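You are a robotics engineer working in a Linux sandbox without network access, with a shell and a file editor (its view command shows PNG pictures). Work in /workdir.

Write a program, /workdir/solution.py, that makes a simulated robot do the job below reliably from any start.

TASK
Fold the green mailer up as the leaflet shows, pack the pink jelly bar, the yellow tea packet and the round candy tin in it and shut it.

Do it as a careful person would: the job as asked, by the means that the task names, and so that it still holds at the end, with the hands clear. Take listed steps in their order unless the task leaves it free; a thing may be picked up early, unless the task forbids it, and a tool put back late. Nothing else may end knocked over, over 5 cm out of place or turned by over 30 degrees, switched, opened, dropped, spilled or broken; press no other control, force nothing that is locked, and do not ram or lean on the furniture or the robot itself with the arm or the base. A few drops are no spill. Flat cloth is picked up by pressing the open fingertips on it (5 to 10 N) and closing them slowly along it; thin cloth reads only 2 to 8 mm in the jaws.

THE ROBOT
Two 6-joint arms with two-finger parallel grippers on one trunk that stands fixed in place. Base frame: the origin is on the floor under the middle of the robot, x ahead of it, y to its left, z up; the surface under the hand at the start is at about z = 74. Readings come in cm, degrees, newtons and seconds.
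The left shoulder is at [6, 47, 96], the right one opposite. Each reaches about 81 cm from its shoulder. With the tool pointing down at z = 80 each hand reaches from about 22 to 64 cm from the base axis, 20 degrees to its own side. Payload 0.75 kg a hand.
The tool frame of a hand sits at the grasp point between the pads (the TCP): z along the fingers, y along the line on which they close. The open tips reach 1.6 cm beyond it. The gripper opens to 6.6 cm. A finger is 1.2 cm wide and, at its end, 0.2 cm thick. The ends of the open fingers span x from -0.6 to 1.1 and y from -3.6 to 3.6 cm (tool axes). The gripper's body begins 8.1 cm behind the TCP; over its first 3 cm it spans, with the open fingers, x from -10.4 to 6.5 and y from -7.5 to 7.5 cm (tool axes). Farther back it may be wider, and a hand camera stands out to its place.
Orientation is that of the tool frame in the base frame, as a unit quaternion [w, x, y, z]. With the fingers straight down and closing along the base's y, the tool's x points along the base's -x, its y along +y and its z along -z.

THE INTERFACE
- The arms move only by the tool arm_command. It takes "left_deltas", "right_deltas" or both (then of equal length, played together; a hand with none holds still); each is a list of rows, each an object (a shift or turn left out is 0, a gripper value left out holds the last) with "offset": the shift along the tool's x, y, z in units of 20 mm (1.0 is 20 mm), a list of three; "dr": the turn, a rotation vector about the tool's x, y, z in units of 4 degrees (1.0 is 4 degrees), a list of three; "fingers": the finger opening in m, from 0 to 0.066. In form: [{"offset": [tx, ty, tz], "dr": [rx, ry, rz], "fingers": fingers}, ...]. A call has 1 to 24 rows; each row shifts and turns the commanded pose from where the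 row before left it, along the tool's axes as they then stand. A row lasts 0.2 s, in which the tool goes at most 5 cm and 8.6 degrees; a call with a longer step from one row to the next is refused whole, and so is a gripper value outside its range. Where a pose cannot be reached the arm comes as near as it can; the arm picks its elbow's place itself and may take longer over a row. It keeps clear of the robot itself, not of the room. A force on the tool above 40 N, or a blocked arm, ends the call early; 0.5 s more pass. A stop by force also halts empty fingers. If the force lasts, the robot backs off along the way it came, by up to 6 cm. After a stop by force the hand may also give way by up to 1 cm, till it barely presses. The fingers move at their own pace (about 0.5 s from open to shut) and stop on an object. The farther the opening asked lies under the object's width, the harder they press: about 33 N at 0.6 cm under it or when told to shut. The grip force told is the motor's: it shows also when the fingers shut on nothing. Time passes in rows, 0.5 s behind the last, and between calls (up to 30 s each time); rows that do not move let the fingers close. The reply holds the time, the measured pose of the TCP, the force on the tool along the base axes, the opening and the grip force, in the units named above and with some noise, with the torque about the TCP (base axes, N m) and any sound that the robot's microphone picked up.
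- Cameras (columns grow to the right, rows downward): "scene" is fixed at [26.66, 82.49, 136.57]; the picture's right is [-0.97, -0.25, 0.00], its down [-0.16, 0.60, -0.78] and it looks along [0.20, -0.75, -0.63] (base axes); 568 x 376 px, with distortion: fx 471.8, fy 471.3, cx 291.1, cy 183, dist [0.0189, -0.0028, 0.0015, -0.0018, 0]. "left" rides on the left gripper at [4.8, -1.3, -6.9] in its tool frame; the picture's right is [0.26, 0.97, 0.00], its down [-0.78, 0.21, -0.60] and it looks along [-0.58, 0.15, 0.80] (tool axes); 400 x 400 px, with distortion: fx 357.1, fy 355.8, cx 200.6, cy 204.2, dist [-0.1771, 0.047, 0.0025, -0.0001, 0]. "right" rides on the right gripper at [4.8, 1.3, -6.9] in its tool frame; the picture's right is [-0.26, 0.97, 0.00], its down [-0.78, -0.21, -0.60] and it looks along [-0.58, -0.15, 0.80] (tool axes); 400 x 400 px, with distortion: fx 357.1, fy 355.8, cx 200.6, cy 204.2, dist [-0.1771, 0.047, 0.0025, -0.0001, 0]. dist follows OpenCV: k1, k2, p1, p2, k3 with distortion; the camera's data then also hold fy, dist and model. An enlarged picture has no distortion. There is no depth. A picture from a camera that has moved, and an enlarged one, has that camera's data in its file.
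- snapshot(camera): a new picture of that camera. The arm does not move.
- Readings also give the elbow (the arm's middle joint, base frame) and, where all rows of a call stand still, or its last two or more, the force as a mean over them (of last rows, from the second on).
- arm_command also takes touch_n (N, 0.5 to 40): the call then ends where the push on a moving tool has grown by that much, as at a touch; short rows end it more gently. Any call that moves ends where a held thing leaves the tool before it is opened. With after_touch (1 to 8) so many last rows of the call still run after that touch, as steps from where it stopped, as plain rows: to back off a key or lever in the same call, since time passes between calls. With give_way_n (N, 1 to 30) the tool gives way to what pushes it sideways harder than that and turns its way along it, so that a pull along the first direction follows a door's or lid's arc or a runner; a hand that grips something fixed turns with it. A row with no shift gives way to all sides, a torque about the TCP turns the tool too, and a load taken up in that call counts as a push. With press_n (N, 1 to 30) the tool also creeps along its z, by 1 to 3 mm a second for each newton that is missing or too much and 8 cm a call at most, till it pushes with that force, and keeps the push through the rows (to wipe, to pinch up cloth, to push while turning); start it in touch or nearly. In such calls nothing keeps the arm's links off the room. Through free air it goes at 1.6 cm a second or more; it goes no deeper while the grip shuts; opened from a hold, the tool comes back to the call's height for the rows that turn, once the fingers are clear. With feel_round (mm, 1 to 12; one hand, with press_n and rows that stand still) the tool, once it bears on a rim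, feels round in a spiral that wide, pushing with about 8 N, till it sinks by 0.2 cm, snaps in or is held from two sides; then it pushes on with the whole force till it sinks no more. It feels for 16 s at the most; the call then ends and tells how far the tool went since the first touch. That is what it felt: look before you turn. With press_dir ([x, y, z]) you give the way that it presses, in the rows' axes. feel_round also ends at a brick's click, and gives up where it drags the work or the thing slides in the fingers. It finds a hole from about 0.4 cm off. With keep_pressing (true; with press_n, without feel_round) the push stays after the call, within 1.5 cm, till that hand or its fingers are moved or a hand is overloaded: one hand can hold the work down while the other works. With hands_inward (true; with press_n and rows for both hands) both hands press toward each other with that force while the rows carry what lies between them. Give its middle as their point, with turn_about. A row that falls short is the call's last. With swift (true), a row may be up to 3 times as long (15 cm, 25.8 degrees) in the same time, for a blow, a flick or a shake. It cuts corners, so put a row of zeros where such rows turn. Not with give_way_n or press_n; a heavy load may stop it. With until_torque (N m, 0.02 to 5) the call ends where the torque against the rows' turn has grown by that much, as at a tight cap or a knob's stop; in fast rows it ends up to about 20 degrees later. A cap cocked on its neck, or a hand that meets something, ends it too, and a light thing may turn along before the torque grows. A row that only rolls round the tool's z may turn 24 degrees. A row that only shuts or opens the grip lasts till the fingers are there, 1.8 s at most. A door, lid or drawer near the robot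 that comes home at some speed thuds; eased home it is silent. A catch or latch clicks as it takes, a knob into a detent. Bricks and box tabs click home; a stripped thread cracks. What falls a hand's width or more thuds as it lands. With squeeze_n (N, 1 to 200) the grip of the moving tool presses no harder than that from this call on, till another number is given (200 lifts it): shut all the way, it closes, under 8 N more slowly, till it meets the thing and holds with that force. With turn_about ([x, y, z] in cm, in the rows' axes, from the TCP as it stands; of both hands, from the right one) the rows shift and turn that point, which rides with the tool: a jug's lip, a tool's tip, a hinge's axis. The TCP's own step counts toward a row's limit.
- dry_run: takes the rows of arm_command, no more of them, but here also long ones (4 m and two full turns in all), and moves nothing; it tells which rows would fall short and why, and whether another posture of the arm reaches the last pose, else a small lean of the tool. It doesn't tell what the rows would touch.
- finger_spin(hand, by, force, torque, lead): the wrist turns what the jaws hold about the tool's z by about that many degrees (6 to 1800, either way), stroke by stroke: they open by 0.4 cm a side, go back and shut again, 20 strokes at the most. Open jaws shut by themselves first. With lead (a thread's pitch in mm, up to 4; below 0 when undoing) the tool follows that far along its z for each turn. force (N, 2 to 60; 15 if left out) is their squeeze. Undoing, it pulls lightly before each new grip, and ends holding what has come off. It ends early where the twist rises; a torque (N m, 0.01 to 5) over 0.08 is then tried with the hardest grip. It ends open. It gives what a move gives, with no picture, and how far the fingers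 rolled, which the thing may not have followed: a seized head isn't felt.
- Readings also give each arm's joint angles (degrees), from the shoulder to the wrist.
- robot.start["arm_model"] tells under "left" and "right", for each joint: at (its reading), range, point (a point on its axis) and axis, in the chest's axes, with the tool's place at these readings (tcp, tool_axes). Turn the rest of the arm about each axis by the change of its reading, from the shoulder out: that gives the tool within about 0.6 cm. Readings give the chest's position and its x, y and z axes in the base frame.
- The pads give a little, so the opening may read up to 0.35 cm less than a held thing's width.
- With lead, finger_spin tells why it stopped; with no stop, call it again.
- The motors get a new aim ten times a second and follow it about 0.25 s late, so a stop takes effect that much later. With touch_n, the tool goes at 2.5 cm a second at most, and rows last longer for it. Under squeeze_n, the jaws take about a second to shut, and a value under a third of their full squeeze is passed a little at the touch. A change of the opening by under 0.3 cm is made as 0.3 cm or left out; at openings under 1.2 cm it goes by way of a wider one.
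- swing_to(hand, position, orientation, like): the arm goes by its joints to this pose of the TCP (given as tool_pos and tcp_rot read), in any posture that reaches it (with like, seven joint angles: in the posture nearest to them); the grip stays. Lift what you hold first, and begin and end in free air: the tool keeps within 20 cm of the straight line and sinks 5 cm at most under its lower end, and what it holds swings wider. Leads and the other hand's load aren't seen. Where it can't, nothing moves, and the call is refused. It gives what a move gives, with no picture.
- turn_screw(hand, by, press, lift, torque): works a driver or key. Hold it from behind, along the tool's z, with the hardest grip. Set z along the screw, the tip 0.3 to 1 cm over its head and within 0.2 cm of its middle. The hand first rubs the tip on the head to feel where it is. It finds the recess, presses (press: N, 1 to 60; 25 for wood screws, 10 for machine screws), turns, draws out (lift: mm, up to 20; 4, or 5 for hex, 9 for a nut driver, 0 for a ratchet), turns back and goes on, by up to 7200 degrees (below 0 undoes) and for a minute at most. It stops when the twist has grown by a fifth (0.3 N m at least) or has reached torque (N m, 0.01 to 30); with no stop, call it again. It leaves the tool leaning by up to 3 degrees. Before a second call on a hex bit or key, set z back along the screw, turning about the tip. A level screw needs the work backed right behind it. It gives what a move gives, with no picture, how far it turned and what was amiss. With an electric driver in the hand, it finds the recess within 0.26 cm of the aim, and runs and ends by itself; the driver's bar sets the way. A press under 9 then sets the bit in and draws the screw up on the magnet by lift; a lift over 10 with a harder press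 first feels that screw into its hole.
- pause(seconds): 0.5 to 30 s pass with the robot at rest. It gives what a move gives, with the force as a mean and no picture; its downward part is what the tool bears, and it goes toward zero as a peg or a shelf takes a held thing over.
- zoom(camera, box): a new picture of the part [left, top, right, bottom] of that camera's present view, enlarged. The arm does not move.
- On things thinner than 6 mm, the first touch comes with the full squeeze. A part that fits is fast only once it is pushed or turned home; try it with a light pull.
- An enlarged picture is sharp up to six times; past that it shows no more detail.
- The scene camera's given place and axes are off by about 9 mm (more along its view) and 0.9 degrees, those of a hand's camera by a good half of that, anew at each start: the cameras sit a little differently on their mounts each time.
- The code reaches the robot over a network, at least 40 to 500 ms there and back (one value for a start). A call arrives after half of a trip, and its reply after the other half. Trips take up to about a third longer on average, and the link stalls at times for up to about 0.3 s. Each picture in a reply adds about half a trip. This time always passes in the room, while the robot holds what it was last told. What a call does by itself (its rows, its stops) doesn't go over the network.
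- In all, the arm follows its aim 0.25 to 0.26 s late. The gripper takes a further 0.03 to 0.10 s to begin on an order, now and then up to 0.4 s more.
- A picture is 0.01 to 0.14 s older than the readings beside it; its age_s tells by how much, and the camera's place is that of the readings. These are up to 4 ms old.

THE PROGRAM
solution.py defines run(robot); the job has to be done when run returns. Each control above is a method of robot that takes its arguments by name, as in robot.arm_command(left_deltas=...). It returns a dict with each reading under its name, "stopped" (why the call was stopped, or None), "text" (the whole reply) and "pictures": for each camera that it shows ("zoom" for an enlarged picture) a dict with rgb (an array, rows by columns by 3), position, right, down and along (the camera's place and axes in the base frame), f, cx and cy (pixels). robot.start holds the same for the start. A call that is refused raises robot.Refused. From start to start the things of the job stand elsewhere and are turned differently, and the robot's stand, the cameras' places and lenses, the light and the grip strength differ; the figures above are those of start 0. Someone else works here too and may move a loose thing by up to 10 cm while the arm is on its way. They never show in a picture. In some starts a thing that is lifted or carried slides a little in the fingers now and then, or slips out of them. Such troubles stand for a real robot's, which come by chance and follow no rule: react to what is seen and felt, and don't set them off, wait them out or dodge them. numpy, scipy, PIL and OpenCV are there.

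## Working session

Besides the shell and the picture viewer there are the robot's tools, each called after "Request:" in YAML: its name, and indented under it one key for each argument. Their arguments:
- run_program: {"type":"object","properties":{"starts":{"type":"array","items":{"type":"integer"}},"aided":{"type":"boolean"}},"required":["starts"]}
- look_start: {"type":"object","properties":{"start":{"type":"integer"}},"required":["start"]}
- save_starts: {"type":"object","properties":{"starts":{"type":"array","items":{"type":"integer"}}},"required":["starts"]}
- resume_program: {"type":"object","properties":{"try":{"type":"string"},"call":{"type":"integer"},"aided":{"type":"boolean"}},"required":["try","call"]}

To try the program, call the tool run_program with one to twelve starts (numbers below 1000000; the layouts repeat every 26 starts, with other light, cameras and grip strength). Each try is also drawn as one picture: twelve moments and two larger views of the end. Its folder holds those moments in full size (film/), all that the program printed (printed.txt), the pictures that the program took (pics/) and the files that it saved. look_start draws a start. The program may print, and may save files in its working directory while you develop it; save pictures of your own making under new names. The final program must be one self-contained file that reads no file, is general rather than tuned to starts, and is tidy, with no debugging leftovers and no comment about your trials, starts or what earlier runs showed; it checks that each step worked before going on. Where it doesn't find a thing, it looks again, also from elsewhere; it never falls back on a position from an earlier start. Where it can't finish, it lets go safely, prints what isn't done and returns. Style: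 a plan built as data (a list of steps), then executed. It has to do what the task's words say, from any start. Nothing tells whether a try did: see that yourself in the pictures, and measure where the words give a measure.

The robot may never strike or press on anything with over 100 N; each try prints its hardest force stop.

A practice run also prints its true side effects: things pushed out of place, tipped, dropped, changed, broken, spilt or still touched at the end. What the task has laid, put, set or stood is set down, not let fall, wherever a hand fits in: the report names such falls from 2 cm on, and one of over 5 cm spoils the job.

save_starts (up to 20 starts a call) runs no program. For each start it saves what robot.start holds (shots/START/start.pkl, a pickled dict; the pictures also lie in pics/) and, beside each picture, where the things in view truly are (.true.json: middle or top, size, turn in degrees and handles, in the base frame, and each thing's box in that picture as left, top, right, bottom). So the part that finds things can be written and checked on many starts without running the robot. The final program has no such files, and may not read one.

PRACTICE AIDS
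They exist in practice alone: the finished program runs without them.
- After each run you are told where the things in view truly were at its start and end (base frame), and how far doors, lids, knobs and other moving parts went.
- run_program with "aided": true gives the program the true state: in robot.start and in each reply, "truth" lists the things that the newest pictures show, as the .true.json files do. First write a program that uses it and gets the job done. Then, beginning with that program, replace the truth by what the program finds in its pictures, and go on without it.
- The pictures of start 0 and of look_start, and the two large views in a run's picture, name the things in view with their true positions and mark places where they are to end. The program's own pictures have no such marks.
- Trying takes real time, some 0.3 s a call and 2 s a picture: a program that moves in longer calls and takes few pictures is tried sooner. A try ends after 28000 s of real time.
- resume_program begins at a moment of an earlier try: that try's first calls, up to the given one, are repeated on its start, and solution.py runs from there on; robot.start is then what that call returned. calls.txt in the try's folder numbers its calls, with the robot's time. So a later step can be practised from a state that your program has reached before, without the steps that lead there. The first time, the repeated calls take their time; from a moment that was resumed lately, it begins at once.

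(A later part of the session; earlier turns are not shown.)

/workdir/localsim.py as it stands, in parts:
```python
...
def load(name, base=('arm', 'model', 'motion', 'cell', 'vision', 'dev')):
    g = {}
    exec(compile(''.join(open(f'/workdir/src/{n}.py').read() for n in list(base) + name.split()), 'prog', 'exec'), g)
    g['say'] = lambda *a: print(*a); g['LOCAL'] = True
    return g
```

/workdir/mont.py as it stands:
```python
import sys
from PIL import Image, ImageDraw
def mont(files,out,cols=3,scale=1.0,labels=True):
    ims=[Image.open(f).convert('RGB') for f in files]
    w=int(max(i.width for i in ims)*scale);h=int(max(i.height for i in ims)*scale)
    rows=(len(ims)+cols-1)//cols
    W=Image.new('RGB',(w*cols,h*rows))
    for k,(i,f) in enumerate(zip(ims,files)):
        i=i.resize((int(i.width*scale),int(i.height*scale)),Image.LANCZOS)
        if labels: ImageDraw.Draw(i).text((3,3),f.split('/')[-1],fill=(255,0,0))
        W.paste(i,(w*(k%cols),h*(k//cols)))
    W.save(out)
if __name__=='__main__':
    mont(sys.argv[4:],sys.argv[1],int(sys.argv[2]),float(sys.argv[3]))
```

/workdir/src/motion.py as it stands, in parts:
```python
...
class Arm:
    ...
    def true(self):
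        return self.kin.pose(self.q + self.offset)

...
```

```bash
cd /workdir && cat src/ops.py src/dev.py
```

```text
# A move is (hand, keys, options). With options None the hand travels through free air to its one key.
def cos(a):
    return np.cos(np.radians(a))


def sin(a):
    return np.sin(np.radians(a))


def to(hand, k):
    return hand, [k], None


def along(hand, keys, **options):
    return hand, list(keys), options


def side_of(hand):
    return 1 if hand == "left" else -1


def holding(hand, k, force, moves):
    """These moves, while a fingertip presses the card down."""
    k = set_on(k, k[POINT][2] + CARD, force)
    return [to(hand, moved(k, 2 * UP)), along(hand, [moved(k), k], step=0.8, rest=True), *moves,
            along(hand, [moved(k), moved(k, 2.2 * UP)], step=1.0)]


def on_wall(end, radius, angle, y, off=0.0):
    """A point by the front (end -1) or back (end 1) wall, off cm outside its plane."""
    return end * (5.15 + radius * cos(angle) + off * sin(angle)), y, CARD / 2 + radius * sin(angle) - off * cos(angle)


def front_grip(hand, y=4.5, lean=35, wall=98):
    return turned(mirror(key((-5.15, y, 2.8), -90, (0, lean)), side_of(hand)), (-5.15, 0, CARD / 2), (0, wall - 90, 0))


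def back_grip(hand, wall):
    return turned(mirror(key((5.15, 6.7, 2.9), -90, (0, 55)), side_of(hand)), (5.15, 0, CARD / 2), (0, 90 - wall, 0))


def drawn_back(k, distance, opening):
    return moved(k, -distance * key_pose(k)[:3, 2], opening=opening)


def pinch(hand, k):
    return [to(hand, moved(k, (-0.5, 0, 4.5), opening=4.5)),
            along(hand, [moved(k, (-0.8, 0, 0), opening=4.5), moved(k, opening=2), k, k, k], rest=True)]


def let_go(hand, k):
    return [along(hand, [k, moved(k, (-0.4, 0, 0), opening=4.5), moved(k, (-0.5, 0, 4.5), opening=4.5)])]


def lid_key(a, y=4.8, radius=11.8):
    return key(on_wall(1, radius, a, y), max(18 - a * 1.05, -92), (-15 + min(a, 60) * 0.25, 53 + min(a, 40) * 0.35), OPEN, 1)


def under_lid(grip):
    at = lid_key
    raised = turned(turned(grip, (25.9, 0, 0), (0, 9, 0)), (25.9, -6, 0), (4, 0, 0))
    return [to('left', moved(at(0, 14), 1.5 * UP)), along('right', [raised]),
            along('left', [at(1.5, 14), at(1.5, 9), at(2)]), along('right', [grip])]


def raise_back():
    at = lid_key
    return [along('left', [at(a) for a in (8, 18, 32, 48)], step=2), along('left', [at(a) for a in (63, 75, 88)], step=2),
            along('left', [at(a, 4) for a in (75, 55, 38)] + [at(36, 15)], step=3)]


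def crease_back(rest):
    def at(a, y=3.8):
        return lid_key(a, y, 12.8)

    return [to('left', at(rest - 14, 15)), along('left', [at(rest - 14), at(rest + 5)], step=2),
            along('left', [at(a) for a in (60, 75, 90, 105, 120)], step=2), along('left', [at(a) for a in (132, 140)], step=2),
            along('left', [at(147)], step=2),
            along('left', [at(a) for a in (125, 105, 85, 66)] + [at(66, 15)], step=3)]


HOLD_BACK = key((-1, -2.5, 0), 180, (-12, -38))
HOLD_STRIP = key((0, -15.5, 0), 90, (0, -42), OPEN)


def fold_in(hand, place, start, spare):
    """Sweep a panel inward with one finger, and squeeze it against the panel that it hangs on till the fingers are
    spare cm apart. place(angle, depth, reach, opening) gives the key for a fingertip so far from their crease."""
    def at(angle, radius, behind=None):
        depth = radius * sin(angle) - 0.2 * cos(angle)
        return place(angle, depth, radius * cos(angle) + 0.6 * sin(angle), 0 if behind is None else depth + 0.15 + behind)

    shut = place(180, spare / 2 + 0.2, -2.8, spare)
    return [to(hand, at(start - 28, 5.4)),
            along(hand, [at(a, 3.4) for a in np.linspace(start - 24, 68, 5)], step=1.2),
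            along(hand, [at(72, 3.3, 1.2), at(100, 3.2, 0.9), at(125, 3.1, 0.5)], step=1.2),
            along(hand, [at(150, 2.9, 0.1)] + [shut] * 4, step=1.2),
            along(hand, [at(140, 3.0, 0.8), at(100, 3.3, 1.2), at(65, 5.3, 1.2)], step=2)]


def from_side(hand, end, hinge, heights, leans, pivot, tilt):
    """For fold_in on an upright crease of a panel that stands at the front (end -1) or back (end 1),
    tilted outward about a pivot this high."""
    def place(angle, depth, reach, opening):
        height, lean = (np.interp(angle, (70, 165), ends) for ends in (heights, leans))
        k = key((end * (5.15 - depth), hinge + reach, height), -90, (0, lean), opening, -end)
        return mirror(turned(k, (end * 5.15, 0, pivot), (0, end * tilt, 0)), side_of(hand))

    return place


def fold_ear(hand, end, wall, start=0):
    return fold_in(hand, from_side(hand, end, 8.0, (1.8, 2.8), (42, 57), CARD / 2, 90 - wall), start, 0.85)


def fold_wing(hand, lid, start=42):
    return fold_in(hand, from_side(hand, 1, 7.2, (10.6, 11.3), (62, 70), 5.95, -lid), start, 0)


def bend_wing(hand, lid, start=0, most=88):
    def at(angle, opening=0, away=0):
        k = drawn_back(key((5.15, 7.2 + 2.9, 5.95 + 5.9), -90, (0, 46)), away, opening)
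        k = turned(turned(k, (5.15, 7.2, 0), (0, 0, angle)), (5.15, 0, 5.95), (0, -lid, 0))
        return mirror(k, side_of(hand))

    back = 0.56 * most - 6
    return [to(hand, at(start, 5, 4.5)), along(hand, [at(start, 5), at(start, 2), at(start), at(start)], rest=True),
            along(hand, [at(a) for a in np.linspace(start, most, 8)[1:]]),
            along(hand, [at(a) for a in np.linspace(most, back, 4)[1:]] + [at(back, 3), at(back, 3, 4.5)], step=2)]


def rock(hand, grip, side, top=55):
    def at(angle):
        return turned(moved(grip, -0.2 * UP * (angle > 0)), (0, side * 8.33, 0), (-side * angle, 0, 0))

    return [along(hand, [at(a) for a in np.linspace(0, top, 7)[1:]], step=2), along(hand, [at(a) for a in np.linspace(top, 0, 5)[1:]], step=3)]


def strip_key(hand, y, z, lean, roll, opening=0, push=0):
    """The inner finger's tip by a side wall."""
    return mirror(key((-0.6, y, z), roll, (-4 - (roll + 174) / 15, lean), opening, 1, (0, 0, -push)), side_of(hand))


def astride(hand, y, z, outer_z, outer_y=8.45, push=0):
    lean = np.degrees(np.arctan2(z - outer_z, outer_y - y))
    return strip_key(hand, y, z, lean, -172 + 0.6 * lean, np.hypot(z - outer_z, outer_y - y), push)


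def raise_strip(hand):
    def at(angle, radius, lean):
        return strip_key(hand, 8.33 + radius * cos(angle), 0.15 + radius * sin(angle), lean, -174 + 1.8 * lean)

    return [to(hand, at(7, 14, 40)),
            along(hand, [at(8, 10.5, 40), at(25, 10, 42), at(45, 9.8, 40), at(65, 9.6, 35), at(85, 9.6, 28)], step=2)]


def roll_strip(hand):
    def at(angle, radius, lean, opening=0):
        return strip_key(hand, 8.0 + radius * cos(angle), 5.95 + radius * sin(angle), lean, -174 + 1.8 * lean, opening)

    return [along(hand, [at(110, 3.8, 24), at(135, 4.0, 15, 3), astride(hand, 4.2, 7.8, 7.0, 10.7),
                         astride(hand, 3.7, 6.4, 5.0, 9.9), astride(hand, 3.6, 5.8, 4.7, 8.6)], step=1.2),
            along(hand, [astride(hand, 3.7, 4.8, 4.1), astride(hand, 4.0, 3.6, 3.3), astride(hand, 4.5, 2.5, 2.5),
                         astride(hand, 5.2, 1.5, 1.7)], step=0.8)]


def close_strip(hand):
    return [along(hand, [astride(hand, 6.0, 1.7, 1.9), astride(hand, 6.8, 2.1, 2.2, 8.4), astride(hand, 7.5, 2.6, 2.6, 8.2),
                         astride(hand, 7.5, 2.8, 2.8, 8.2)], step=0.6)]


def seat_tab(hand, opening=0.8):
    def at(z, push):
        return astride(hand, 7.9 - opening / 2, z, z, 7.9 + opening / 2, push)

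    return [along(hand, [at(3.4, 0)] * 2), along(hand, [at(2.2, 8), at(1.4, 10)], step=0.4)]


def leave_strip(hand):
    return [along(hand, [astride(hand, 6.4, 2.6, 2.6, 9.6), astride(hand, 6.4, 8, 8, 9.6)], step=2)]


def on_lid(angle, s, y, off=0.0):
    """A point s cm from the lid's crease and off cm outside its plane; the lid stands upright at angle 0."""
    return 5.15 - s * sin(angle) + off * cos(angle), y, 5.95 + s * cos(angle) + off * sin(angle)


def open_lid(hand, start=0, end=-50):
    def at(angle, off=-0.4):
        return mirror(key(on_lid(angle, 8, 4.5, off), -130, (-30 - 0.3 * angle, 42)), side_of(hand))

    return [to(hand, at(start, -2.5)), along(hand, [at(a) for a in np.linspace(start, end, 5)], step=2),
            along(hand, [at(end / 2), at(0, -1)], step=3)]


def on_flap(lid, flap, d, y, off=0.0):
    x, _, z = on_lid(lid, 9.85, y)
    return x - d * sin(lid + flap) + off * cos(lid + flap), y, z + d * cos(lid + flap) + off * sin(lid + flap)


def fold_flap(hand, lid, most=112):
    def at(angle, y=4.2, opening=0):
        k = key((5.15, y, 5.95 + 9.85 + 2.8), 90, (0, 82), opening)
        k = turned(turned(k, (5.15, 0, 5.95 + 9.85), (0, -angle, 0)), (5.15, 0, 5.95), (0, -lid, 0))
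        return mirror(k, side_of(hand))

    back = 0.56 * most - 6
    return [to(hand, at(0, 9.5, 5)), along(hand, [at(0, opening=5), at(0, opening=2), at(0), at(0)], rest=True),
            along(hand, [at(a) for a in np.linspace(0, most, 9)[1:]]),
            along(hand, [at(a) for a in np.linspace(most, back, 4)[1:]] + [at(back, opening=3), at(back, 9.5, 3)], step=2)]


def side_grip(hand):
    return mirror(key((-0.8, 8.0, 4.0), 180, (-38, 0)), side_of(hand))


def take_side(hand):
    k = side_grip(hand)
    return [to(hand, drawn_back(k, 5.5, 3.8)), along(hand, [moved(k, opening=3.8), moved(k, opening=2), k, k], rest=True)]


def leave_side(hand, k):
    return [along(hand, [k, moved(k, opening=3), drawn_back(k, 5.5, 3)])]


def lid_grip(hand, lid, flap, d=3.2, s=6.6, off=0.15):
    """One fingertip on the flap, d cm from their crease, and the other on the lid."""
    front, back = np.array(on_flap(lid, flap, d, 0.5, off)), np.array(on_lid(lid, s, 0.5, off))
    x, _, z = back - front
    k = key(back, -90, (0, 20), np.hypot(x, z), 1)
    return mirror(turned(k, back, (0, -np.degrees(np.arctan2(z, x)), 0)), side_of(hand))


def tip_lid(hand, lid, flap, most=124):
    def at(*place):
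        return lid_grip(hand, *place)

    return [to(hand, at(lid, flap, 3.0, 8.0, 1.3)),
            along(hand, [at(lid, flap, 3.2, 7.8), at(lid + 14, flap + 8, 3.2, 7.4), at(14, 85, 3.2, 6.8)], step=1.0),
            along(hand, [at(20, 105), at(24, most), at(25, most)], step=1.0)]


def shut_lid(hand, most=124):
    def at(*place):
        return lid_grip(hand, *place)

    return [along(hand, [at(a, most) for a in (34, 42, 50)], step=1.0), along(hand, [at(58, most), at(66, most)], step=0.8)]


def press_lid(hand):
    def at(angle, s, pitch, opening, off=0.15, push=0):
        point = on_lid(angle, s, 0.5, off)
        return mirror(turned(key(point, -90, (0, 20), opening, 1, (0, 0, -push)), point, (0, -pitch, 0)), side_of(hand))

    return [along(hand, [at(69, 6.6, 24, 3.9), at(72, 6.8, 8, 5)], step=0.8),
            along(hand, [at(80, 7, -4, 5.5), at(90, 7, -8, 5.5, push=4), at(93, 7, -8, 5.5, push=8)], step=0.6),
            along(hand, [at(90, 7, -8, 5.5), at(90, 7, -8, 5.5, 4)], step=0.8)]


def item_key(x, y, z, opening):
    return key((x, y, z + 0.4), 180, (-22, 0), opening)


def put_in(size, y, level):
    """Lower a held thing into the mailer, slide it up to the back wall and let go."""
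    def at(x, z, opening=0):
        return item_key(x, y, level + z, opening)

    x, wide = min(4.2 - size[0] / 2, 1.0), size[1] + 0.6
    last = x + (1.1 if size[0] > 7 else 0)
    return [to('right', at(x, 8.5 - level)), along('right', [at(x, 3), at(x, 0.6), at(last, 0.4), at(last, -0.1)], step=1.2, rest=True),
            along('right', [at(last, -0.1, wide)], grip=wide), along('right', [at(x, 8.5 - level, wide)], step=2.5, squeeze_n=200)]


import pickle, sys
LOG = []
LOCAL = False


class Spy:
    """Development only: records every call."""
    def __init__(self, robot):
        self.r = robot
        self.start = robot.start
        self.Refused = robot.Refused
        self.last = robot.start
        self.n = 0

    def __getattr__(self, name):
        def call(**kw):
            r = getattr(self.r, name)(**kw)
            self.n += 1
            if name != 'dry_run': self.last = r
            if LOCAL: return r
            with open('text.txt', 'a') as f: print('---', self.n, name, {k: (len(v) if k.endswith('deltas') else v) for k, v in kw.items()}, r.get('stopped'), '\n' + r['text'], file=f)
            return r
        return call


def truth_box(truth):
    th = {t['name']: t for t in truth}
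    m = th['green mailer']
    a = np.radians(m['yaw'] + 90)
    return frame(rz(a), [m['centre'][0], m['centre'][1], TABLE_Z])


def angles(truth):
    found = {t['name'][13:]: t['now'] for t in truth if 'now' in t}
    th = {t['name'][13:]: t for t in truth if 'pivot' in t}
    m = [t for t in truth if t['name'] == 'green mailer']
    if m and m[0]['tilt'] < 2:
        B = inverse(truth_box(truth))
        for wall, e, kids in (('back wall', 1, ('lid', 'left back ear', 'right back ear')), ('front wall', -1, ('left front ear', 'right front ear'))):
            P = [apply(B, th[k]['pivot']) for k in kids if k in th]
            if wall not in found and P:
                found[wall] = float(np.mean([np.degrees(np.arctan2(p[2] - 0.15, e * p[0] - 5.15)) for p in P]))
    return found


def say(*a):
    with open('log.txt', 'a') as f:
        print(*a, file=f)


def fine_box(truth):
    P = []; Q = []
    ref = {'back wall': (5.15, 0), 'front wall': (-5.15, 0)}
    for n, s in (('left', 1), ('right', -1)):
        ref.update({n + ' outer wall': (0, s * 8.33)})
    for t in truth:
        if t['name'][13:] in ref: P.append(ref[t['name'][13:]]); Q.append(t['pivot'][:2])
    if len(P) < 3:
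        return truth_box(truth)
    P = np.array(P); Q = np.array(Q); p = P - P.mean(0); q = Q - Q.mean(0)
    a = np.arctan2((p[:, 0] * q[:, 1] - p[:, 1] * q[:, 0]).sum(), (p * q).sum())
    return frame(rz(a), [*(Q.mean(0) - rz(a)[:2, :2] @ P.mean(0)), 74])


def brief(truth):
    m = [t for t in truth if t['name'] == 'green mailer']
    s = ' '.join(''.join(w[0] for w in k.split()) + f'={v:.0f}' for k, v in sorted(angles(truth).items()) if abs(v) >= 1)
    return (f"{m[0]['centre']} {m[0]['yaw']} t{m[0]['tilt']} " if m else '') + s


def zoom_at(robot, cam, p, size):
    d = np.array(p) - cam['position']; z = d @ cam['along']
    u = cam['cx'] + cam['f'] * d @ cam['right'] / z; v = cam['cy'] + cam['f'] * d @ cam['down'] / z
    w = size / 2 * cam['f'] / z
    return robot.zoom(camera='scene', box=[int(max(u - w, 0)), int(max(v - w * .66, 0)), int(min(u + w, 568)), int(min(v + w * .66, 376))])


TRUTHNAME = {'front wall': 'front', 'back wall': 'back', 'lid': 'lid', 'flap': 'flap', 'tuck flap': 'flap'}
for s_ in ('left', 'right'):
    TRUTHNAME.update({s_ + ' front ear': s_ + ' front ear', s_ + ' back ear': s_ + ' back ear', s_ + ' lid wing': s_ + ' wing', s_ + ' outer wall': s_ + ' outer', s_ + ' wall top': s_ + ' top', s_ + ' inner wall': s_ + ' inner'})


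class Lab(Cell):
    """Development only: uses the true state, logs, and saves its state for resuming."""
    OFFSETS = {6: ([-0.2, -0.6, 0.6, 0.3, -0.2, 1.9], [-0.1, -0.3, 0.4, 1, -0.6, 2.3]),
               1: ([-0.2, 0.8, -1.1, 0.7, 1.4, -2.0], [-1.6, -0.3, 0.1, 4.8, 0.4, 2.4])}

    def __init__(self, robot, start, resume=None):
        np.set_printoptions(precision=2, suppress=True, linewidth=200)
        super().__init__(Spy(robot)); A = self.arms
        self.states = {}
        self.board, self.table_x, self.leaflet_x = frame(rz(np.radians(-78)), (38.3, -24, 74)), 20, 59
        if resume and not LOCAL:
            self.states = pickle.load(open(f'/workdir/runs/{resume[0]}/state.pkl', 'rb'))
            self.cam, self.box, arms, self.keys, *rest = self.states[resume[1]]
            if rest: self.folds = rest[0]
            self.robot.n = resume[1]
            for h in HANDS:
                A[h].aim, A[h].way, A[h].trim, A[h].opening, A[h].offset, A[h].goal = arms[h]
        else:
            self.cam = {k: v for k, v in robot.start['pictures']['scene'].items() if k != 'rgb'}
            if LOCAL: start = None
            for h, o in zip(HANDS, self.OFFSETS.get(start, ([0] * 6, [0] * 6))): A[h].offset = np.radians(o)
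            for h in HANDS: A.swing(h, frame(A[h].pose[:3, :3], A[h].pose[:3, 3] + [0, 0, 1.0]))
            self.look()

    def save(self):
        A = self.arms
        if LOCAL: return
        self.states[self.robot.n] = (self.cam, self.box, {h: (A[h].aim.copy(), A[h].way.copy(), A[h].trim.copy(), A[h].opening, A[h].offset, A[h].goal) for h in HANDS}, dict(self.keys), dict(self.folds))
        pickle.dump(self.states, open('state.pkl', 'wb'))

    def look(self):
        t = self.robot.last['truth']
        self.box = fine_box(t); self.folds.update({TRUTHNAME[k]: v for k, v in angles(t).items()})

    def log(self, h, tag=''):
        r = self.robot.last; self.folds.update({TRUTHNAME[k]: v for k, v in angles(r['truth']).items()}); self.save()
        w = self.arms[h].width / 2; T = inverse(self.box) @ self.arms[h].true; f = self.keys[h][FINGER] if h in self.keys else 0
        say(self.robot.n, r['time'], tag, h[0], apply(T, TIP + [0, f * w, 0]), f'w{2*w:.2f}/{r[h + "_gripper_force"]:.0f}', np.round(self.box[:3, :3].T @ self.arms[h].force).astype(int), brief(r['truth']), r.get('touch', ''), 'CLICK' if 'click' in r['text'] else '')
        if LOCAL: self.robot.r.snap(f'{self.robot.n} {tag}')

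    def zoom(self, p=(0, 0, 3), size=35):
        r = zoom_at(self.robot, self.cam, apply(self.box, p), size); self.save()
        return r

    def follow(self, hand, keys, *a, **kw):
        tag = sys._getframe(1).f_code.co_name
        try: super().follow(hand, keys, *a, **kw)
        except Stopped as e: self.log(hand, 'STOP ' + str(e)); say(self.robot.last['text'][-400:]); raise
        self.log(hand, tag)

    def travel(self, hand, k):
        super().travel(hand, k); self.log(hand, 'to')

    def park(self, hand, *a):
        super().park(hand, *a); self.log(hand, 'park')

    def slide(self, place):
        say('slide', self.place(), '->', place); super().slide(np.array(place, float)); self.log('left', 'slid')

    def drag(self, hand, place, *a):
        super().drag(hand, np.array(place, float), *a); self.log(hand, 'dragged')

    def spot(self, moves, *a):
        p = super().spot(moves, *a)
        say('spot', p, {n: round(float(v[0]), 1) for n, v in self.room(moves, p[None], True).items() if v[0] < 2.5})
        return p

    def pack(self, name, y, z):
        """Aided."""
        if not LOCAL: self.robot.snapshot(camera='scene')
        t = [t for t in self.robot.last['truth'] if t['name'] == name][0]
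        size = {'p': (8, 3.4, 1.8), 'y': (6.6, 4.4, 1.8), 'r': (5, 5, 1.8)}[name[0]]; hand = 'right'; arm = self.arms[hand]
        w = min(size[1] + 2.2, 6.6); cloud = self.obstacles(hand); options = []
        grasp = key_pose(item_key(0, 0, 0, 0))
        for flip in (0, 180):
            G = frame(rz(np.radians(t['yaw'] + flip)), (*t['centre'][:2], t['centre'][2] - 0.9)) @ grasp
            q = arm.kin.solve(G)
            if arm.allows(q, 6.6): options.append((self.clearance(hand, G, w, cloud) + 0.1 * G[1, 2], G))
        G = max(options, key=lambda o: o[0])[1]
        self.reach(hand, frame(p=3.5 * UP) @ G, w)
        self.arms.play({hand: line(frame(p=3.5 * UP) @ G, G, 1.2)}, {hand: w}); self.log(hand, 'at item')
        self.arms.play({hand: [G] * 2}, {hand: 0}, rest=False, squeeze_n=4); self.log(hand, 'gripped')
        for _ in range(3):
            if arm.width < size[1] + 0.1: break
            self.arms.take(self.robot.pause(seconds=1)); self.log(hand, 'waited')
        self.arms.play({hand: line(G, frame(p=2.5 * UP) @ G, 1.3)}, rest=False); self.log(hand, 'lifted')
        body = apply(inverse(grasp), cuboid(*np.outer(size[:2], (-0.5, 0.5)), (0, size[2])))
        self.load[hand] = hull_planes(body), body
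        self.play(put_in(size, y, z)); self.load.clear()
        if not LOCAL: self.robot.snapshot(camera='scene')
        self.look()
        say([(t['name'], apply(inverse(self.box), t['centre']), t['yaw'] - self.place()[2]) for t in self.robot.last['truth'] if 'mailer' not in t['name'] and 'yaw' in t and 'board' not in t['name']])
```

```bash
cd /workdir && for n in 10 15 16 17 20 21 26 27; do echo "### x_$n"; cat src/x_$n.py; done; cat devlib.py t_c3.py mk.sh lg.sh g.sh
```

```text
### x_10
def front_key(angle, out=0.0, push=0, down=0, y=-6.3, drift=0.3):
    radial = np.array([-cos(angle), 0, sin(angle)])
    k = set_on(key((-5.15 + drift * min(angle / 30, 1), y, 0), 90, (-3, -28), OPEN, 1), 0)
    return moved(k, (5.9 + out) * radial, -radial * push - UP * down)


def crease_front():
    def at(radius, angle, back, opening):
        return key(on_wall(-1, radius, angle, -5), 90, (back, -36), opening, 1)

    return [to('right', at(7, 12, -3, OPEN)),
            along('right', [at(5.4, 14, -3, OPEN), at(4.6, 32, -8, OPEN), at(4.2, 55, -10, OPEN), at(4.2, 90, -8, 5)], step=1.2),
            *[along('right', [at(4.4, a, -6, 3.5) for a in angles_], step=1.2) for angles_ in ((104, 119, 134, 149), (157, 164), (168, 173))],
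            along('right', [at(4.7, 130, -6, 3.5), at(5.2, 95, -6, 3.5), at(8, 80, -6, 3.5)], step=2)]


def run(robot):
    c = Lab(robot, 6)
    c.leaflet_x = 59
    at = front_key
    H = key((3, -4.5, 0), 0, (12, 32))
    M = holding('left', H, 17, [along('right', [at(a, 0.8) for a in (0, 30, 65)])] + crease_front())
    for _ in range(4):
        if np.abs((c.place() - (33.0, 20, 17)) / (0.7, 1.5, 4)).max() < 1: break
        c.slide((33.0, 20, 17)); c.look()
    say(c.place(), {k: round(float(v[0]), 1) for k, v in c.room(M, c.place()[None], True).items() if v[0] < 3})
    c.travel('right', moved(at(0, 0.8), 1.3 * UP))
    c.play(M[:2]); c.look()
    for F, D, top in ((5, 3, 15), (7, 3, 15), (7, 1, 15), (7, 5, 15), (7, 3, 65)):
        if LOCAL and top < 20: continue
        c.look()
        say('trial', F, D)
        c.play([to('right', moved(at(0, 0.8), 1.3 * UP)),
                along('right', [at(0, 0.8, 0, D), at(0, 0, 2, D), at(0, 0, F, D), at(0, 0, F, D)], step=0.5),
                along('right', [at(a, 0, F) for a in range(0, 16, 5)])])
        if top > 15:
            c.play([along('right', [at(a, 0, F) for a in range(20, 36, 5)]), along('right', [at(a, 0, F) for a in range(40, top + 1, 5)])])
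        c.play([along('right', [at(top, 1.2), at(max(top - 25, 15), 2)])])
        if c.folds['front'] > 18: break
    else: return
    c.play(M[-1:])
    c.look()
    c.play(holding('left', key((3.7, 3, 0), 0, (15, 32)), 15, crease_front()))
    c.zoom()
### x_15
def run(robot):
    c = Lab(robot, 6, ('039_start6', 39)); c.look()
    def at(radius, angle, force=0):
        return key(on_wall(-1, radius, angle, 4.5, 0.15), 0, (-5, 32), 0, 0, force * np.array([sin(angle), 0, cos(angle)]))
    c.follow('left', [moved(c.keys['left']), moved(c.keys['left'], 5 * UP), moved(at(5.1, 140), 1.5 * UP), at(5.1, 140)], step=1.5)
    for a, f in ((148, 8), (155, 11), (162, 14), (168, 17), (174, 19), (178, 21)):
        c.follow('left', [at(5.1, a, f)] * 2, step=1.0)
    c.follow('left', [at(5.1, 150), moved(at(5.1, 140), (-3, 1, 5))], step=2)
    def at(radius, angle):
        return key(on_wall(-1, radius, angle, -5), 90, (-6, -36), 3.5, 1)
    c.follow('right', [at(5.0, 130), at(5.4, 105), at(8, 90)], step=2)
    c.zoom()
### x_16
def run(robot):
    c = Lab(robot, 6, ('040_start6', 48)); c.look()
    G = front_grip('right')
    c.park('right'); H = front_grip('left', 3, 20, 92)
    c.play(pinch('left', H)); c.drag('left', (32.2, 17, 15)); c.play(let_go('left', H)); c.park('left'); c.look()
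    c.play(pinch('right', G)); c.look()
    c.play(under_lid(G) + let_go('right', G) + holding('right', HOLD_BACK, 15, raise_back())); c.look()
    if c.folds['back'] < 30: return
    c.play(pinch('right', G)); c.drag('right', (35, 18, -10)); c.play(let_go('right', G)); c.look()
    c.play(holding('right', HOLD_STRIP, 16, crease_back(c.folds['back']))); c.look()
    if c.folds['back'] < 60: return
    G = front_grip('right', 5.5, 46, 83)
    c.park('left')
    c.play(pinch('right', G)); c.drag('right', (40, 18, 5)); c.look()
    c.play(fold_back_ear('left') + fold_front_ear('left') + let_go('right', G)); c.park('right'); c.look()
    if min(c.folds['left back ear'], c.folds['left front ear']) < 60: return
    H = front_grip('left', 0, 0, 90)
    c.play(pinch('left', H)); c.drag('left', (42, 13, 0)); c.play(rock('left', H, 1)); c.drag('left', (41, 9, -10))
    c.play(let_go('left', H)); c.park('left'); c.look(); c.zoom()
    if c.folds['left outer'] < 15: return
    B = back_grip('right', c.folds['back'] + 3)
    c.play([to('right', drawn_back(B, 8, 4.5)), along('right', [moved(B, opening=4.5), moved(B, opening=2), B, B, B], rest=True)])
    B = back_grip('right', 85)
    c.play([along('right', [B])]); c.look()
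    c.play(roll_strip('left')); c.park('left')
    c.play([along('right', [moved(B, opening=4.5), drawn_back(B, 8, 4.5)])]); c.park('right')
    if not LOCAL: c.zoom(); r = c.robot.pause(seconds=1); c.log('left')
### x_17
def run(robot):
    c = Lab(robot, 6, ('042_start6', 82)); c.look()
    G = front_grip('right', 5.5, 46, 83)
    c.park('left')
    c.play(pinch('right', G)); c.drag('right', (40, 18, 5)); c.look()
    c.play(fold_back_ear('left') + fold_front_ear('left') + let_go('right', G)); c.park('right'); c.look()
    H = front_grip('left', 0, 0, 90)
    c.play(pinch('left', H)); c.drag('left', (42, 13, 0)); c.play(rock('left', H, 1)); c.drag('left', (41, 9, -10))
    c.play(let_go('left', H)); c.park('left'); c.look(); c.zoom()
    B = back_grip('right', c.folds['back'] + 3)
    c.play([to('right', drawn_back(B, 8, 4.5)), along('right', [moved(B, opening=4.5), moved(B, opening=2), B, B, B], rest=True)])
    B = back_grip('right', 85)
    c.play([along('right', [B])]); c.look()
    c.play(roll_strip('left')); c.park('left')
    c.play([along('right', [moved(B, opening=4.5), drawn_back(B, 8, 4.5)])]); c.park('right')
    if not LOCAL: c.zoom(); r = c.robot.pause(seconds=1); c.log('left')
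### x_20
def run(robot):
    c = Lab(robot, 6, ('046_start6', 132)); c.look()
    G = front_grip('left', 1.5, 35, 89)
    c.play(pinch('left', G)); c.look(); G = c.regrip('left')
    M = open_lid('right'); c.bring('left', M); c.play(M); c.park('right'); c.look()
    M = fold_ear('right', 1, 89, c.folds.get('right back ear', 0)) + fold_ear('right', -1, 89, c.folds.get('right front ear', 0)); c.bring('left', M); c.play(M); c.park('right'); c.look()
    if not LOCAL: c.zoom()
    if min(c.folds['right back ear'], c.folds['right front ear']) < 80: return
    G = c.regrip('left')
    M = rock('left', G, -1, 62); c.bring('left', M); G = c.regrip('left'); c.play(rock('left', G, -1, 62)); c.look(); c.zoom()
    if c.folds['right outer'] < 17: return
    G = c.regrip('left')
    M = raise_strip('right'); c.bring('left', M); c.play(M)
    M = roll_strip('right'); c.bring('left', M + seat_tab('right') + leave_strip('right'), True); c.play(M)
    for opening in (0.8, 0.7, 0.85):
        c.play(seat_tab('right', opening))
        if 'click' in c.arms.text: break
        c.play([along('right', [astride('right', 7.2, 2, 2, 8.6), astride('right', 7.2, 3.4, 3.4, 8.6)])])
    c.play(leave_strip('right')); c.park('right'); c.look()
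    c.play(let_go('left', c.keys['left'])); c.park('left')
    if not LOCAL: c.zoom(); r = c.robot.pause(seconds=1); c.log('left')
### x_21
def run(robot):
    c = Lab(robot, 6, ('048_start6', 163)); c.look()
    for h in HANDS: c.arms[h].unsure = False
    hand = 'right'
    c.play(roll_strip(hand))
    for opening in (0.8, 0.7, 0.85, 0.8):
        c.play(close_strip(hand))
        if c.arms[hand].width < 1.2: c.play(seat_tab(hand, opening))
        if 'click' in c.arms.text: break
        w = c.arms[hand].width + 0.3
        c.play([along(hand, [astride(hand, 8.45 - w, 2.6, 2.6), astride(hand, 8.45 - w, 1.4, 1.6)])])
    c.play(leave_strip('right')); c.park('right'); c.look()
    c.play(let_go('left', c.keys['left'])); c.park('left')
    if not LOCAL: c.zoom(); r = c.robot.pause(seconds=1); c.log('left')
### x_26
def run(robot):
    c = Lab(robot, 6, ('052_start6', 185)); c.look()
    c.folds.update({'lid': -14, 'flap': 0})
    c.pack('pink jelly bar', 2.8, 0.3)
    c.pack('yellow tea packet', -2.3, 0.3)
    c.pack('round candy tin', 0, 2.1); c.park('right'); c.look(); c.zoom()
    c.play(pinch('left', front_grip('left', 1.5, 35, 89))); c.look(); c.regrip('left')
    c.bring('left', take_side('left') + fold_flap('right', -14)); c.play(let_go('left', c.keys['left'])); c.look()
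    c.play(take_side('left')); c.look(); c.regrip('left')
    M = fold_flap('right', c.folds['lid']); c.bring('left', M); c.play(M); c.look()
    for hand in ('right', 'left'):
        M = bend_wing(hand, c.folds['lid'], c.folds.get(hand + ' wing', 0)); c.bring(other(hand), M + fold_wing(hand, c.folds['lid'])); c.play(M); c.look()
        c.play(fold_wing(hand, c.folds['lid'], c.folds[hand + ' wing'])); c.park(hand); c.look(); c.zoom()
        if hand == 'right':
            c.bring('left', take_side('right'))
            c.play(leave_side('left', c.keys['left'])); c.park('left'); c.look()
            c.play(take_side('right')); c.look(); c.regrip('right')
    lid = c.folds['lid']
    M = squeeze_flap('left', lid); c.bring('right', M + swing_lid('left', lid) + press_lid('left')); c.play(M); c.look()
    c.play(leave_side('right', c.keys['right'])); c.park('right'); c.zoom()
    c.keys['left'] = over_lid('left', lid, lid, 0, off=0); c.regrip('left'); c.play(swing_lid('left', lid)); c.look(); c.zoom()
    c.play(press_lid('left'))
    c.park('left'); c.zoom()
    if not LOCAL: c.zoom(); r = c.robot.pause(seconds=5); c.log('left')
### x_27
def run(robot):
    c = Lab(robot, 6, ('055_start6', 269)); c.look()
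    if LOCAL: c.play(take_side('right')); c.look(); c.regrip('right')
    c.folds.update({'lid': -14, 'flap': 57, 'left wing': 93, 'right wing': 93})
    lid = c.folds['lid']
    M = tip_lid('left', lid, 57); S = shut_lid('left'); P = press_lid('left')
    c.bring('right', M + S + P + leave_side('right', c.keys['right']))
    c.play(M); c.look(); c.play(leave_side('right', c.keys['right'])); c.park('right'); c.look()
    for a in (34, 42, 50, 58, 66):
        c.play([along('left', [lid_grip('left', a, 124)], step=0.8)])
    c.zoom(); c.look()
    c.play(P[:1]); c.zoom(); c.play(P[1:])
    c.park('left'); c.zoom()
    r = c.robot.pause(seconds=5); c.log('left')
import sys,pickle,json,glob
import numpy as np
np.set_printoptions(precision=2,suppress=True,linewidth=170)
src=''.join(open(f'/workdir/src/{n}.py').read() for n in ['arm','model','motion','cell','vision','dev'])
exec(src)
from PIL import Image, ImageDraw
def fine_box(truth):
    B=truth_box(truth); P=[];Q=[]
    ref={'back wall':(5.15,0),'front wall':(-5.15,0),'lid':(10.95,0)}
    for n,s in(('left',1),('right',-1)):
        ref.update({n+' outer wall':(0,s*8.33),n+' wall top':(0,s*14.13),n+' inner wall':(0,s*14.79),n+' back ear':(8.13,s*8),n+' front ear':(-8.13,s*8)})
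    for t in truth:
        if t['name'][13:] in ref: P.append(ref[t['name'][13:]]);Q.append(t['pivot'][:2])
    P=np.array(P);Q=np.array(Q);p=P-P.mean(0);q=Q-Q.mean(0)
    a=np.arctan2((p[:,0]*q[:,1]-p[:,1]*q[:,0]).sum(),(p*q).sum())
    return frame(rz(a),[*(Q.mean(0)-rz(a)[:2,:2]@P.mean(0)),74])
def overlay(view,frames,match=None,s=1):
    im=cv2.resize(view.rgb,None,fx=s,fy=s,interpolation=cv2.INTER_CUBIC).copy()
    if match is None: match=match_edges(view,frames,3)
    T=np.array([frames[n] for n in NAMES])[EDGE_PANEL]
    above = np.einsum("ni,ni->n", T[:, :3, 2], view.pose[:3,3] - T[:, :3, 3]) > CARD / 2
    px=view.project(np.einsum('nij,nj->ni',T,np.c_[EDGE_POINT,np.where(above,CARD,0),np.ones(len(T))])[:,:3])
    for k in match[4]:
        cv2.circle(im,tuple(np.round((px[k]+.5)*s-.5).astype(int)),1,(255,0,0) if k in match[0] else (0,0,255),-1)
    return im
def sheet(ims,cols,path='/workdir/v/a.png'):
    h=max(i.shape[0] for i in ims);w=max(i.shape[1] for i in ims)
    W=np.zeros((h*((len(ims)+cols-1)//cols),w*cols,3),np.uint8)
    for k,i in enumerate(ims): W[h*(k//cols):h*(k//cols)+i.shape[0],w*(k%cols):w*(k%cols)+i.shape[1]]=i
    Image.fromarray(W).save(path)
def loadpic(p):
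    c=json.load(open(p[:-4]+'.json')); c['rgb']=np.array(Image.open(p).convert('RGB')); return c
from devlib import *
import time
for s in range(26):
    st=pickle.load(open(f'shots/{s}/start.pkl','rb')); t=time.time()
    from t_b import things
    m=things(s)['green mailer']
    p,seen=find_blank([View(st['pictures'][c]) for c in ('scene','left','right')],(38,5),28,range(-180,180,4))
    print(s,(p-[*m['centre'][:2],m['yaw']+90]).round(1),round(seen),end='; ')
print(time.time()-t)
for run in ['006_start6','006_start1']:
    log=pickle.load(open(f'runs/{run}/log.pkl','rb')); B=fine_box(log[0][1]); place=np.array([*B[:2,3],np.degrees(np.arctan2(B[1,0],B[0,0]))])
    sights=[]; mounts={}; t=time.time()
    for h in HANDS:
        arm=Arm(h,log[0][2]); E=[e for e in log[1:-1] if e[0]==h and e[4]>6]; V=[View(e[5]) for e in E]
        M=inverse(E[0][3])@V[0].stated
        mounts[h],mask=find_mount(h,V,M); print(h,mounts[h][:3],np.degrees(mounts[h][3:]))
        for e,v in zip(E,V):
            v.hidden|=mask; v.pose=e[3]@nudged(M,mounts[h]); r=sight_on_blank(v,place+[1,-1,2])
            if r: sights.append((arm,e[1],inverse(arm.kin.pose(e[1]))@v.stated,*r))
            else: print('miss')
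    cal,p,mis=fit_arms(sights,mounts,place+[1,-1,2])
    for h in HANDS: print(np.degrees(cal[h][:6]),cal[h][6:9],np.degrees(cal[h][9:]))
    print(p-place,mis.round(1),time.time()-t)
#!/bin/bash
cd /workdir/src; cat arm.py model.py motion.py cell.py vision.py dev.py $1 > ../solution.py
#!/bin/bash
cat /workdir/runs/$1*/log.txt | sed 's/  */ /g; s/\[ /[/g; s/ play / /; s/ t0 / /; s/w0.00.2. //; s/w6.[56]..0 //; s/, 74.[12]\]/]/; s/\.0 / /; s/ *$//' | cut -c1-${2:-200}
#!/bin/bash
# drop the locked tray's angles and contacts from a log
sed -E 's/ [lr](iw|wt|ow|be|fe)=[0-9]+//g; s/ (bw|fw)=(88|89|90)//g; s/[lr](back|front) ear\|[lr](inner|outer|top)(:[0-9]+)? ?//g; s/ play / /; s/pink jelly bar/jelly/g; s/yellow tea packet/tea/g; s/round candy tin/tin/g; s/[LR].f.\|front:[0-3] ?//g; s/(floor|jelly|tin)\|(jelly|tea|tin) ?//g'
```

```bash
cd /workdir && python mont.py v/a.png 3 1 start0/pics/000_scene.png start0/pics/000_left.png start0/pics/000_right.png; cat t_b.py; python -c "
import json
t=json.load(open('shots/6/pics/000_scene.true.json')) if __import__('os').path.exists('shots/6/pics/000_scene.true.json') else None
print(str(t)[:2500])
"; ls shots/6 shots/6/* | head -20
```

```text
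import json, numpy as np
def things(s):
    T={}
    for c in ('left','right','scene'):
        for t in json.load(open(f'/workdir/shots/{s}/pics/000_{c}.true.json'))['things']: T[t['name']]=t
    return T
if __name__=='__main__':
  for s in range(26):
    T=things(s); b=T.get('preserves board') or T['pink jelly bar']; a=np.radians(b['yaw']); R=np.array([[np.cos(a),-np.sin(a)],[np.sin(a),np.cos(a)]])
    c=np.array([[x,y] for x in(-6,6) for y in (-12.5,12.5)])@R.T+b['centre'][:2]
    c=c[np.argsort(-c[:,1])[:2]]; c=c[np.argsort(c[:,0])]
    print(s,b['centre'][:2],b['yaw'],c.round().astype(int).tolist(),'mailer',[round(v) for v in T['green mailer']['centre'][:2]],round(T['green mailer']['yaw']+90))
{'time_s': 0.0, 'things': [{'name': 'green mailer', 'centre': [32.1, 3.1, 74.1], 'size': [16.6, 10.3, 0.3], 'yaw': -98.0, 'tilt': 0, 'foot_top_z': [74.0, 74.3], 'box': [325, 191, 415, 270]}, {'name': 'pink jelly bar', 'centre': [38.9, -23.8, 75.8], 'size': [8.0, 3.4, 1.8], 'yaw': -78.0, 'tilt': 0, 'foot_top_z': [74.9, 76.7], 'box': [357, 120, 374, 148]}, {'name': 'green mailer inside', 'top': [32.5, 3.0, 74.3], 'size': [12.2, 7.6], 'yaw': -98.0}, {'name': 'yellow tea packet', 'centre': [46.3, -22.3, 75.8], 'size': [6.6, 4.4, 1.8], 'yaw': -78.0, 'tilt': 0, 'foot_top_z': [74.9, 76.7], 'box': [318, 120, 341, 144]}, {'name': 'round candy tin', 'centre': [30.6, -25.5, 75.8], 'size': [5.0, 5.0, 1.8], 'yaw': -78.0, 'tilt': 0, 'foot_top_z': [74.9, 76.7], 'box': [394, 125, 419, 145]}, {'name': 'preserves board', 'centre': [38.3, -24.0, 74.4], 'size': [12.0, 25.0, 0.9], 'yaw': -78.0, 'tilt': 0, 'foot_top_z': [74.0, 74.9], 'box': [308, 121, 431, 159]}, {'name': 'green mailer back wall', 'centre': [40.1, 2.0, 74.1], 'moves': 'turns', 'axis': [-0.14, -0.99, 0.0], 'pivot': [37.2, 2.4, 74.1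], 'now': -0.0, 'shut_open': [90.0, 0.0], 'box': [294, 184, 359, 248]}, {'name': 'green mailer left back ear', 'centre': [41.3, 12.1, 74.1], 'handles': [[41.2, 13.9, 74.1]], 'moves': 'turns', 'axis': [0.99, -0.14, 0.0], 'pivot': [41.2, 9.9, 74.1], 'now': 0.0, 'shut_open': [90.0, 0.0], 'box': [289, 237, 324, 266]}, {'name': 'green mailer front wall', 'centre': [24.2, 4.2, 74.1], 'moves': 'turns', 'axis': [0.14, 0.99, 0.0], 'pivot': [27.0, 3.8, 74.1], 'now': -0.0, 'shut_open': [90.0, 0.0], 'box': [387, 208, 448, 280]}, {'name': 'green mailer left outer wall', 'centre': [33.6, 14.2, 74.1], 'moves': 'turns', 'axis': [0.99, -0.14, 0.0], 'pivot': [33.2, 11.3, 74.1], 'now': -0.0, 'shut_open': [90.0, 0.0], 'box': [309, 249, 386, 297]}, {'name': 'green mailer right inner wall', 'centre': [29.7, -14.4, 74.1], 'handles': [[29.4, -16.5, 74.1]], 'moves': 'turns', 'axis': [-0.99, 0.14, 0.0], 'pivot': [30.1, -11.6, 74.1], 'now': -0.0, 'shut_open': [90.0, 0.0], 'box': [373, 158, 429, 186]}, {'name': 'green mailer right back ear', 'centre': [38.5, -8.1, 74.1], 'handles': [[37.9, -9.8, 74.1]], 'moves': 'turns', 'axis': [-0.99, 0.14, 0.0], 'pivot': [39.0, -5.9, 74.1], 'now': 0.0, 'shut_open': [90.0, 0.0], 'box': [332, 173, 366, 192]}, {'name': 'green mailer right outer wall', 'centre': [30.6, -8.1, 74.1], 'moves': 'turns', 'axis': [-0.99, 0.14, 0.0], 'pivot': [31.0, -5.2, 74.1], 'now': -0.0, 'shut_open':
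shots/6/start.pkl

shots/6:
pics
start.pkl

shots/6/pics:
000_left.json
000_left.png
000_left.true.json
000_right.json
000_right.png
000_right.true.json
000_scene.json
000_scene.png
000_scene.true.json
```

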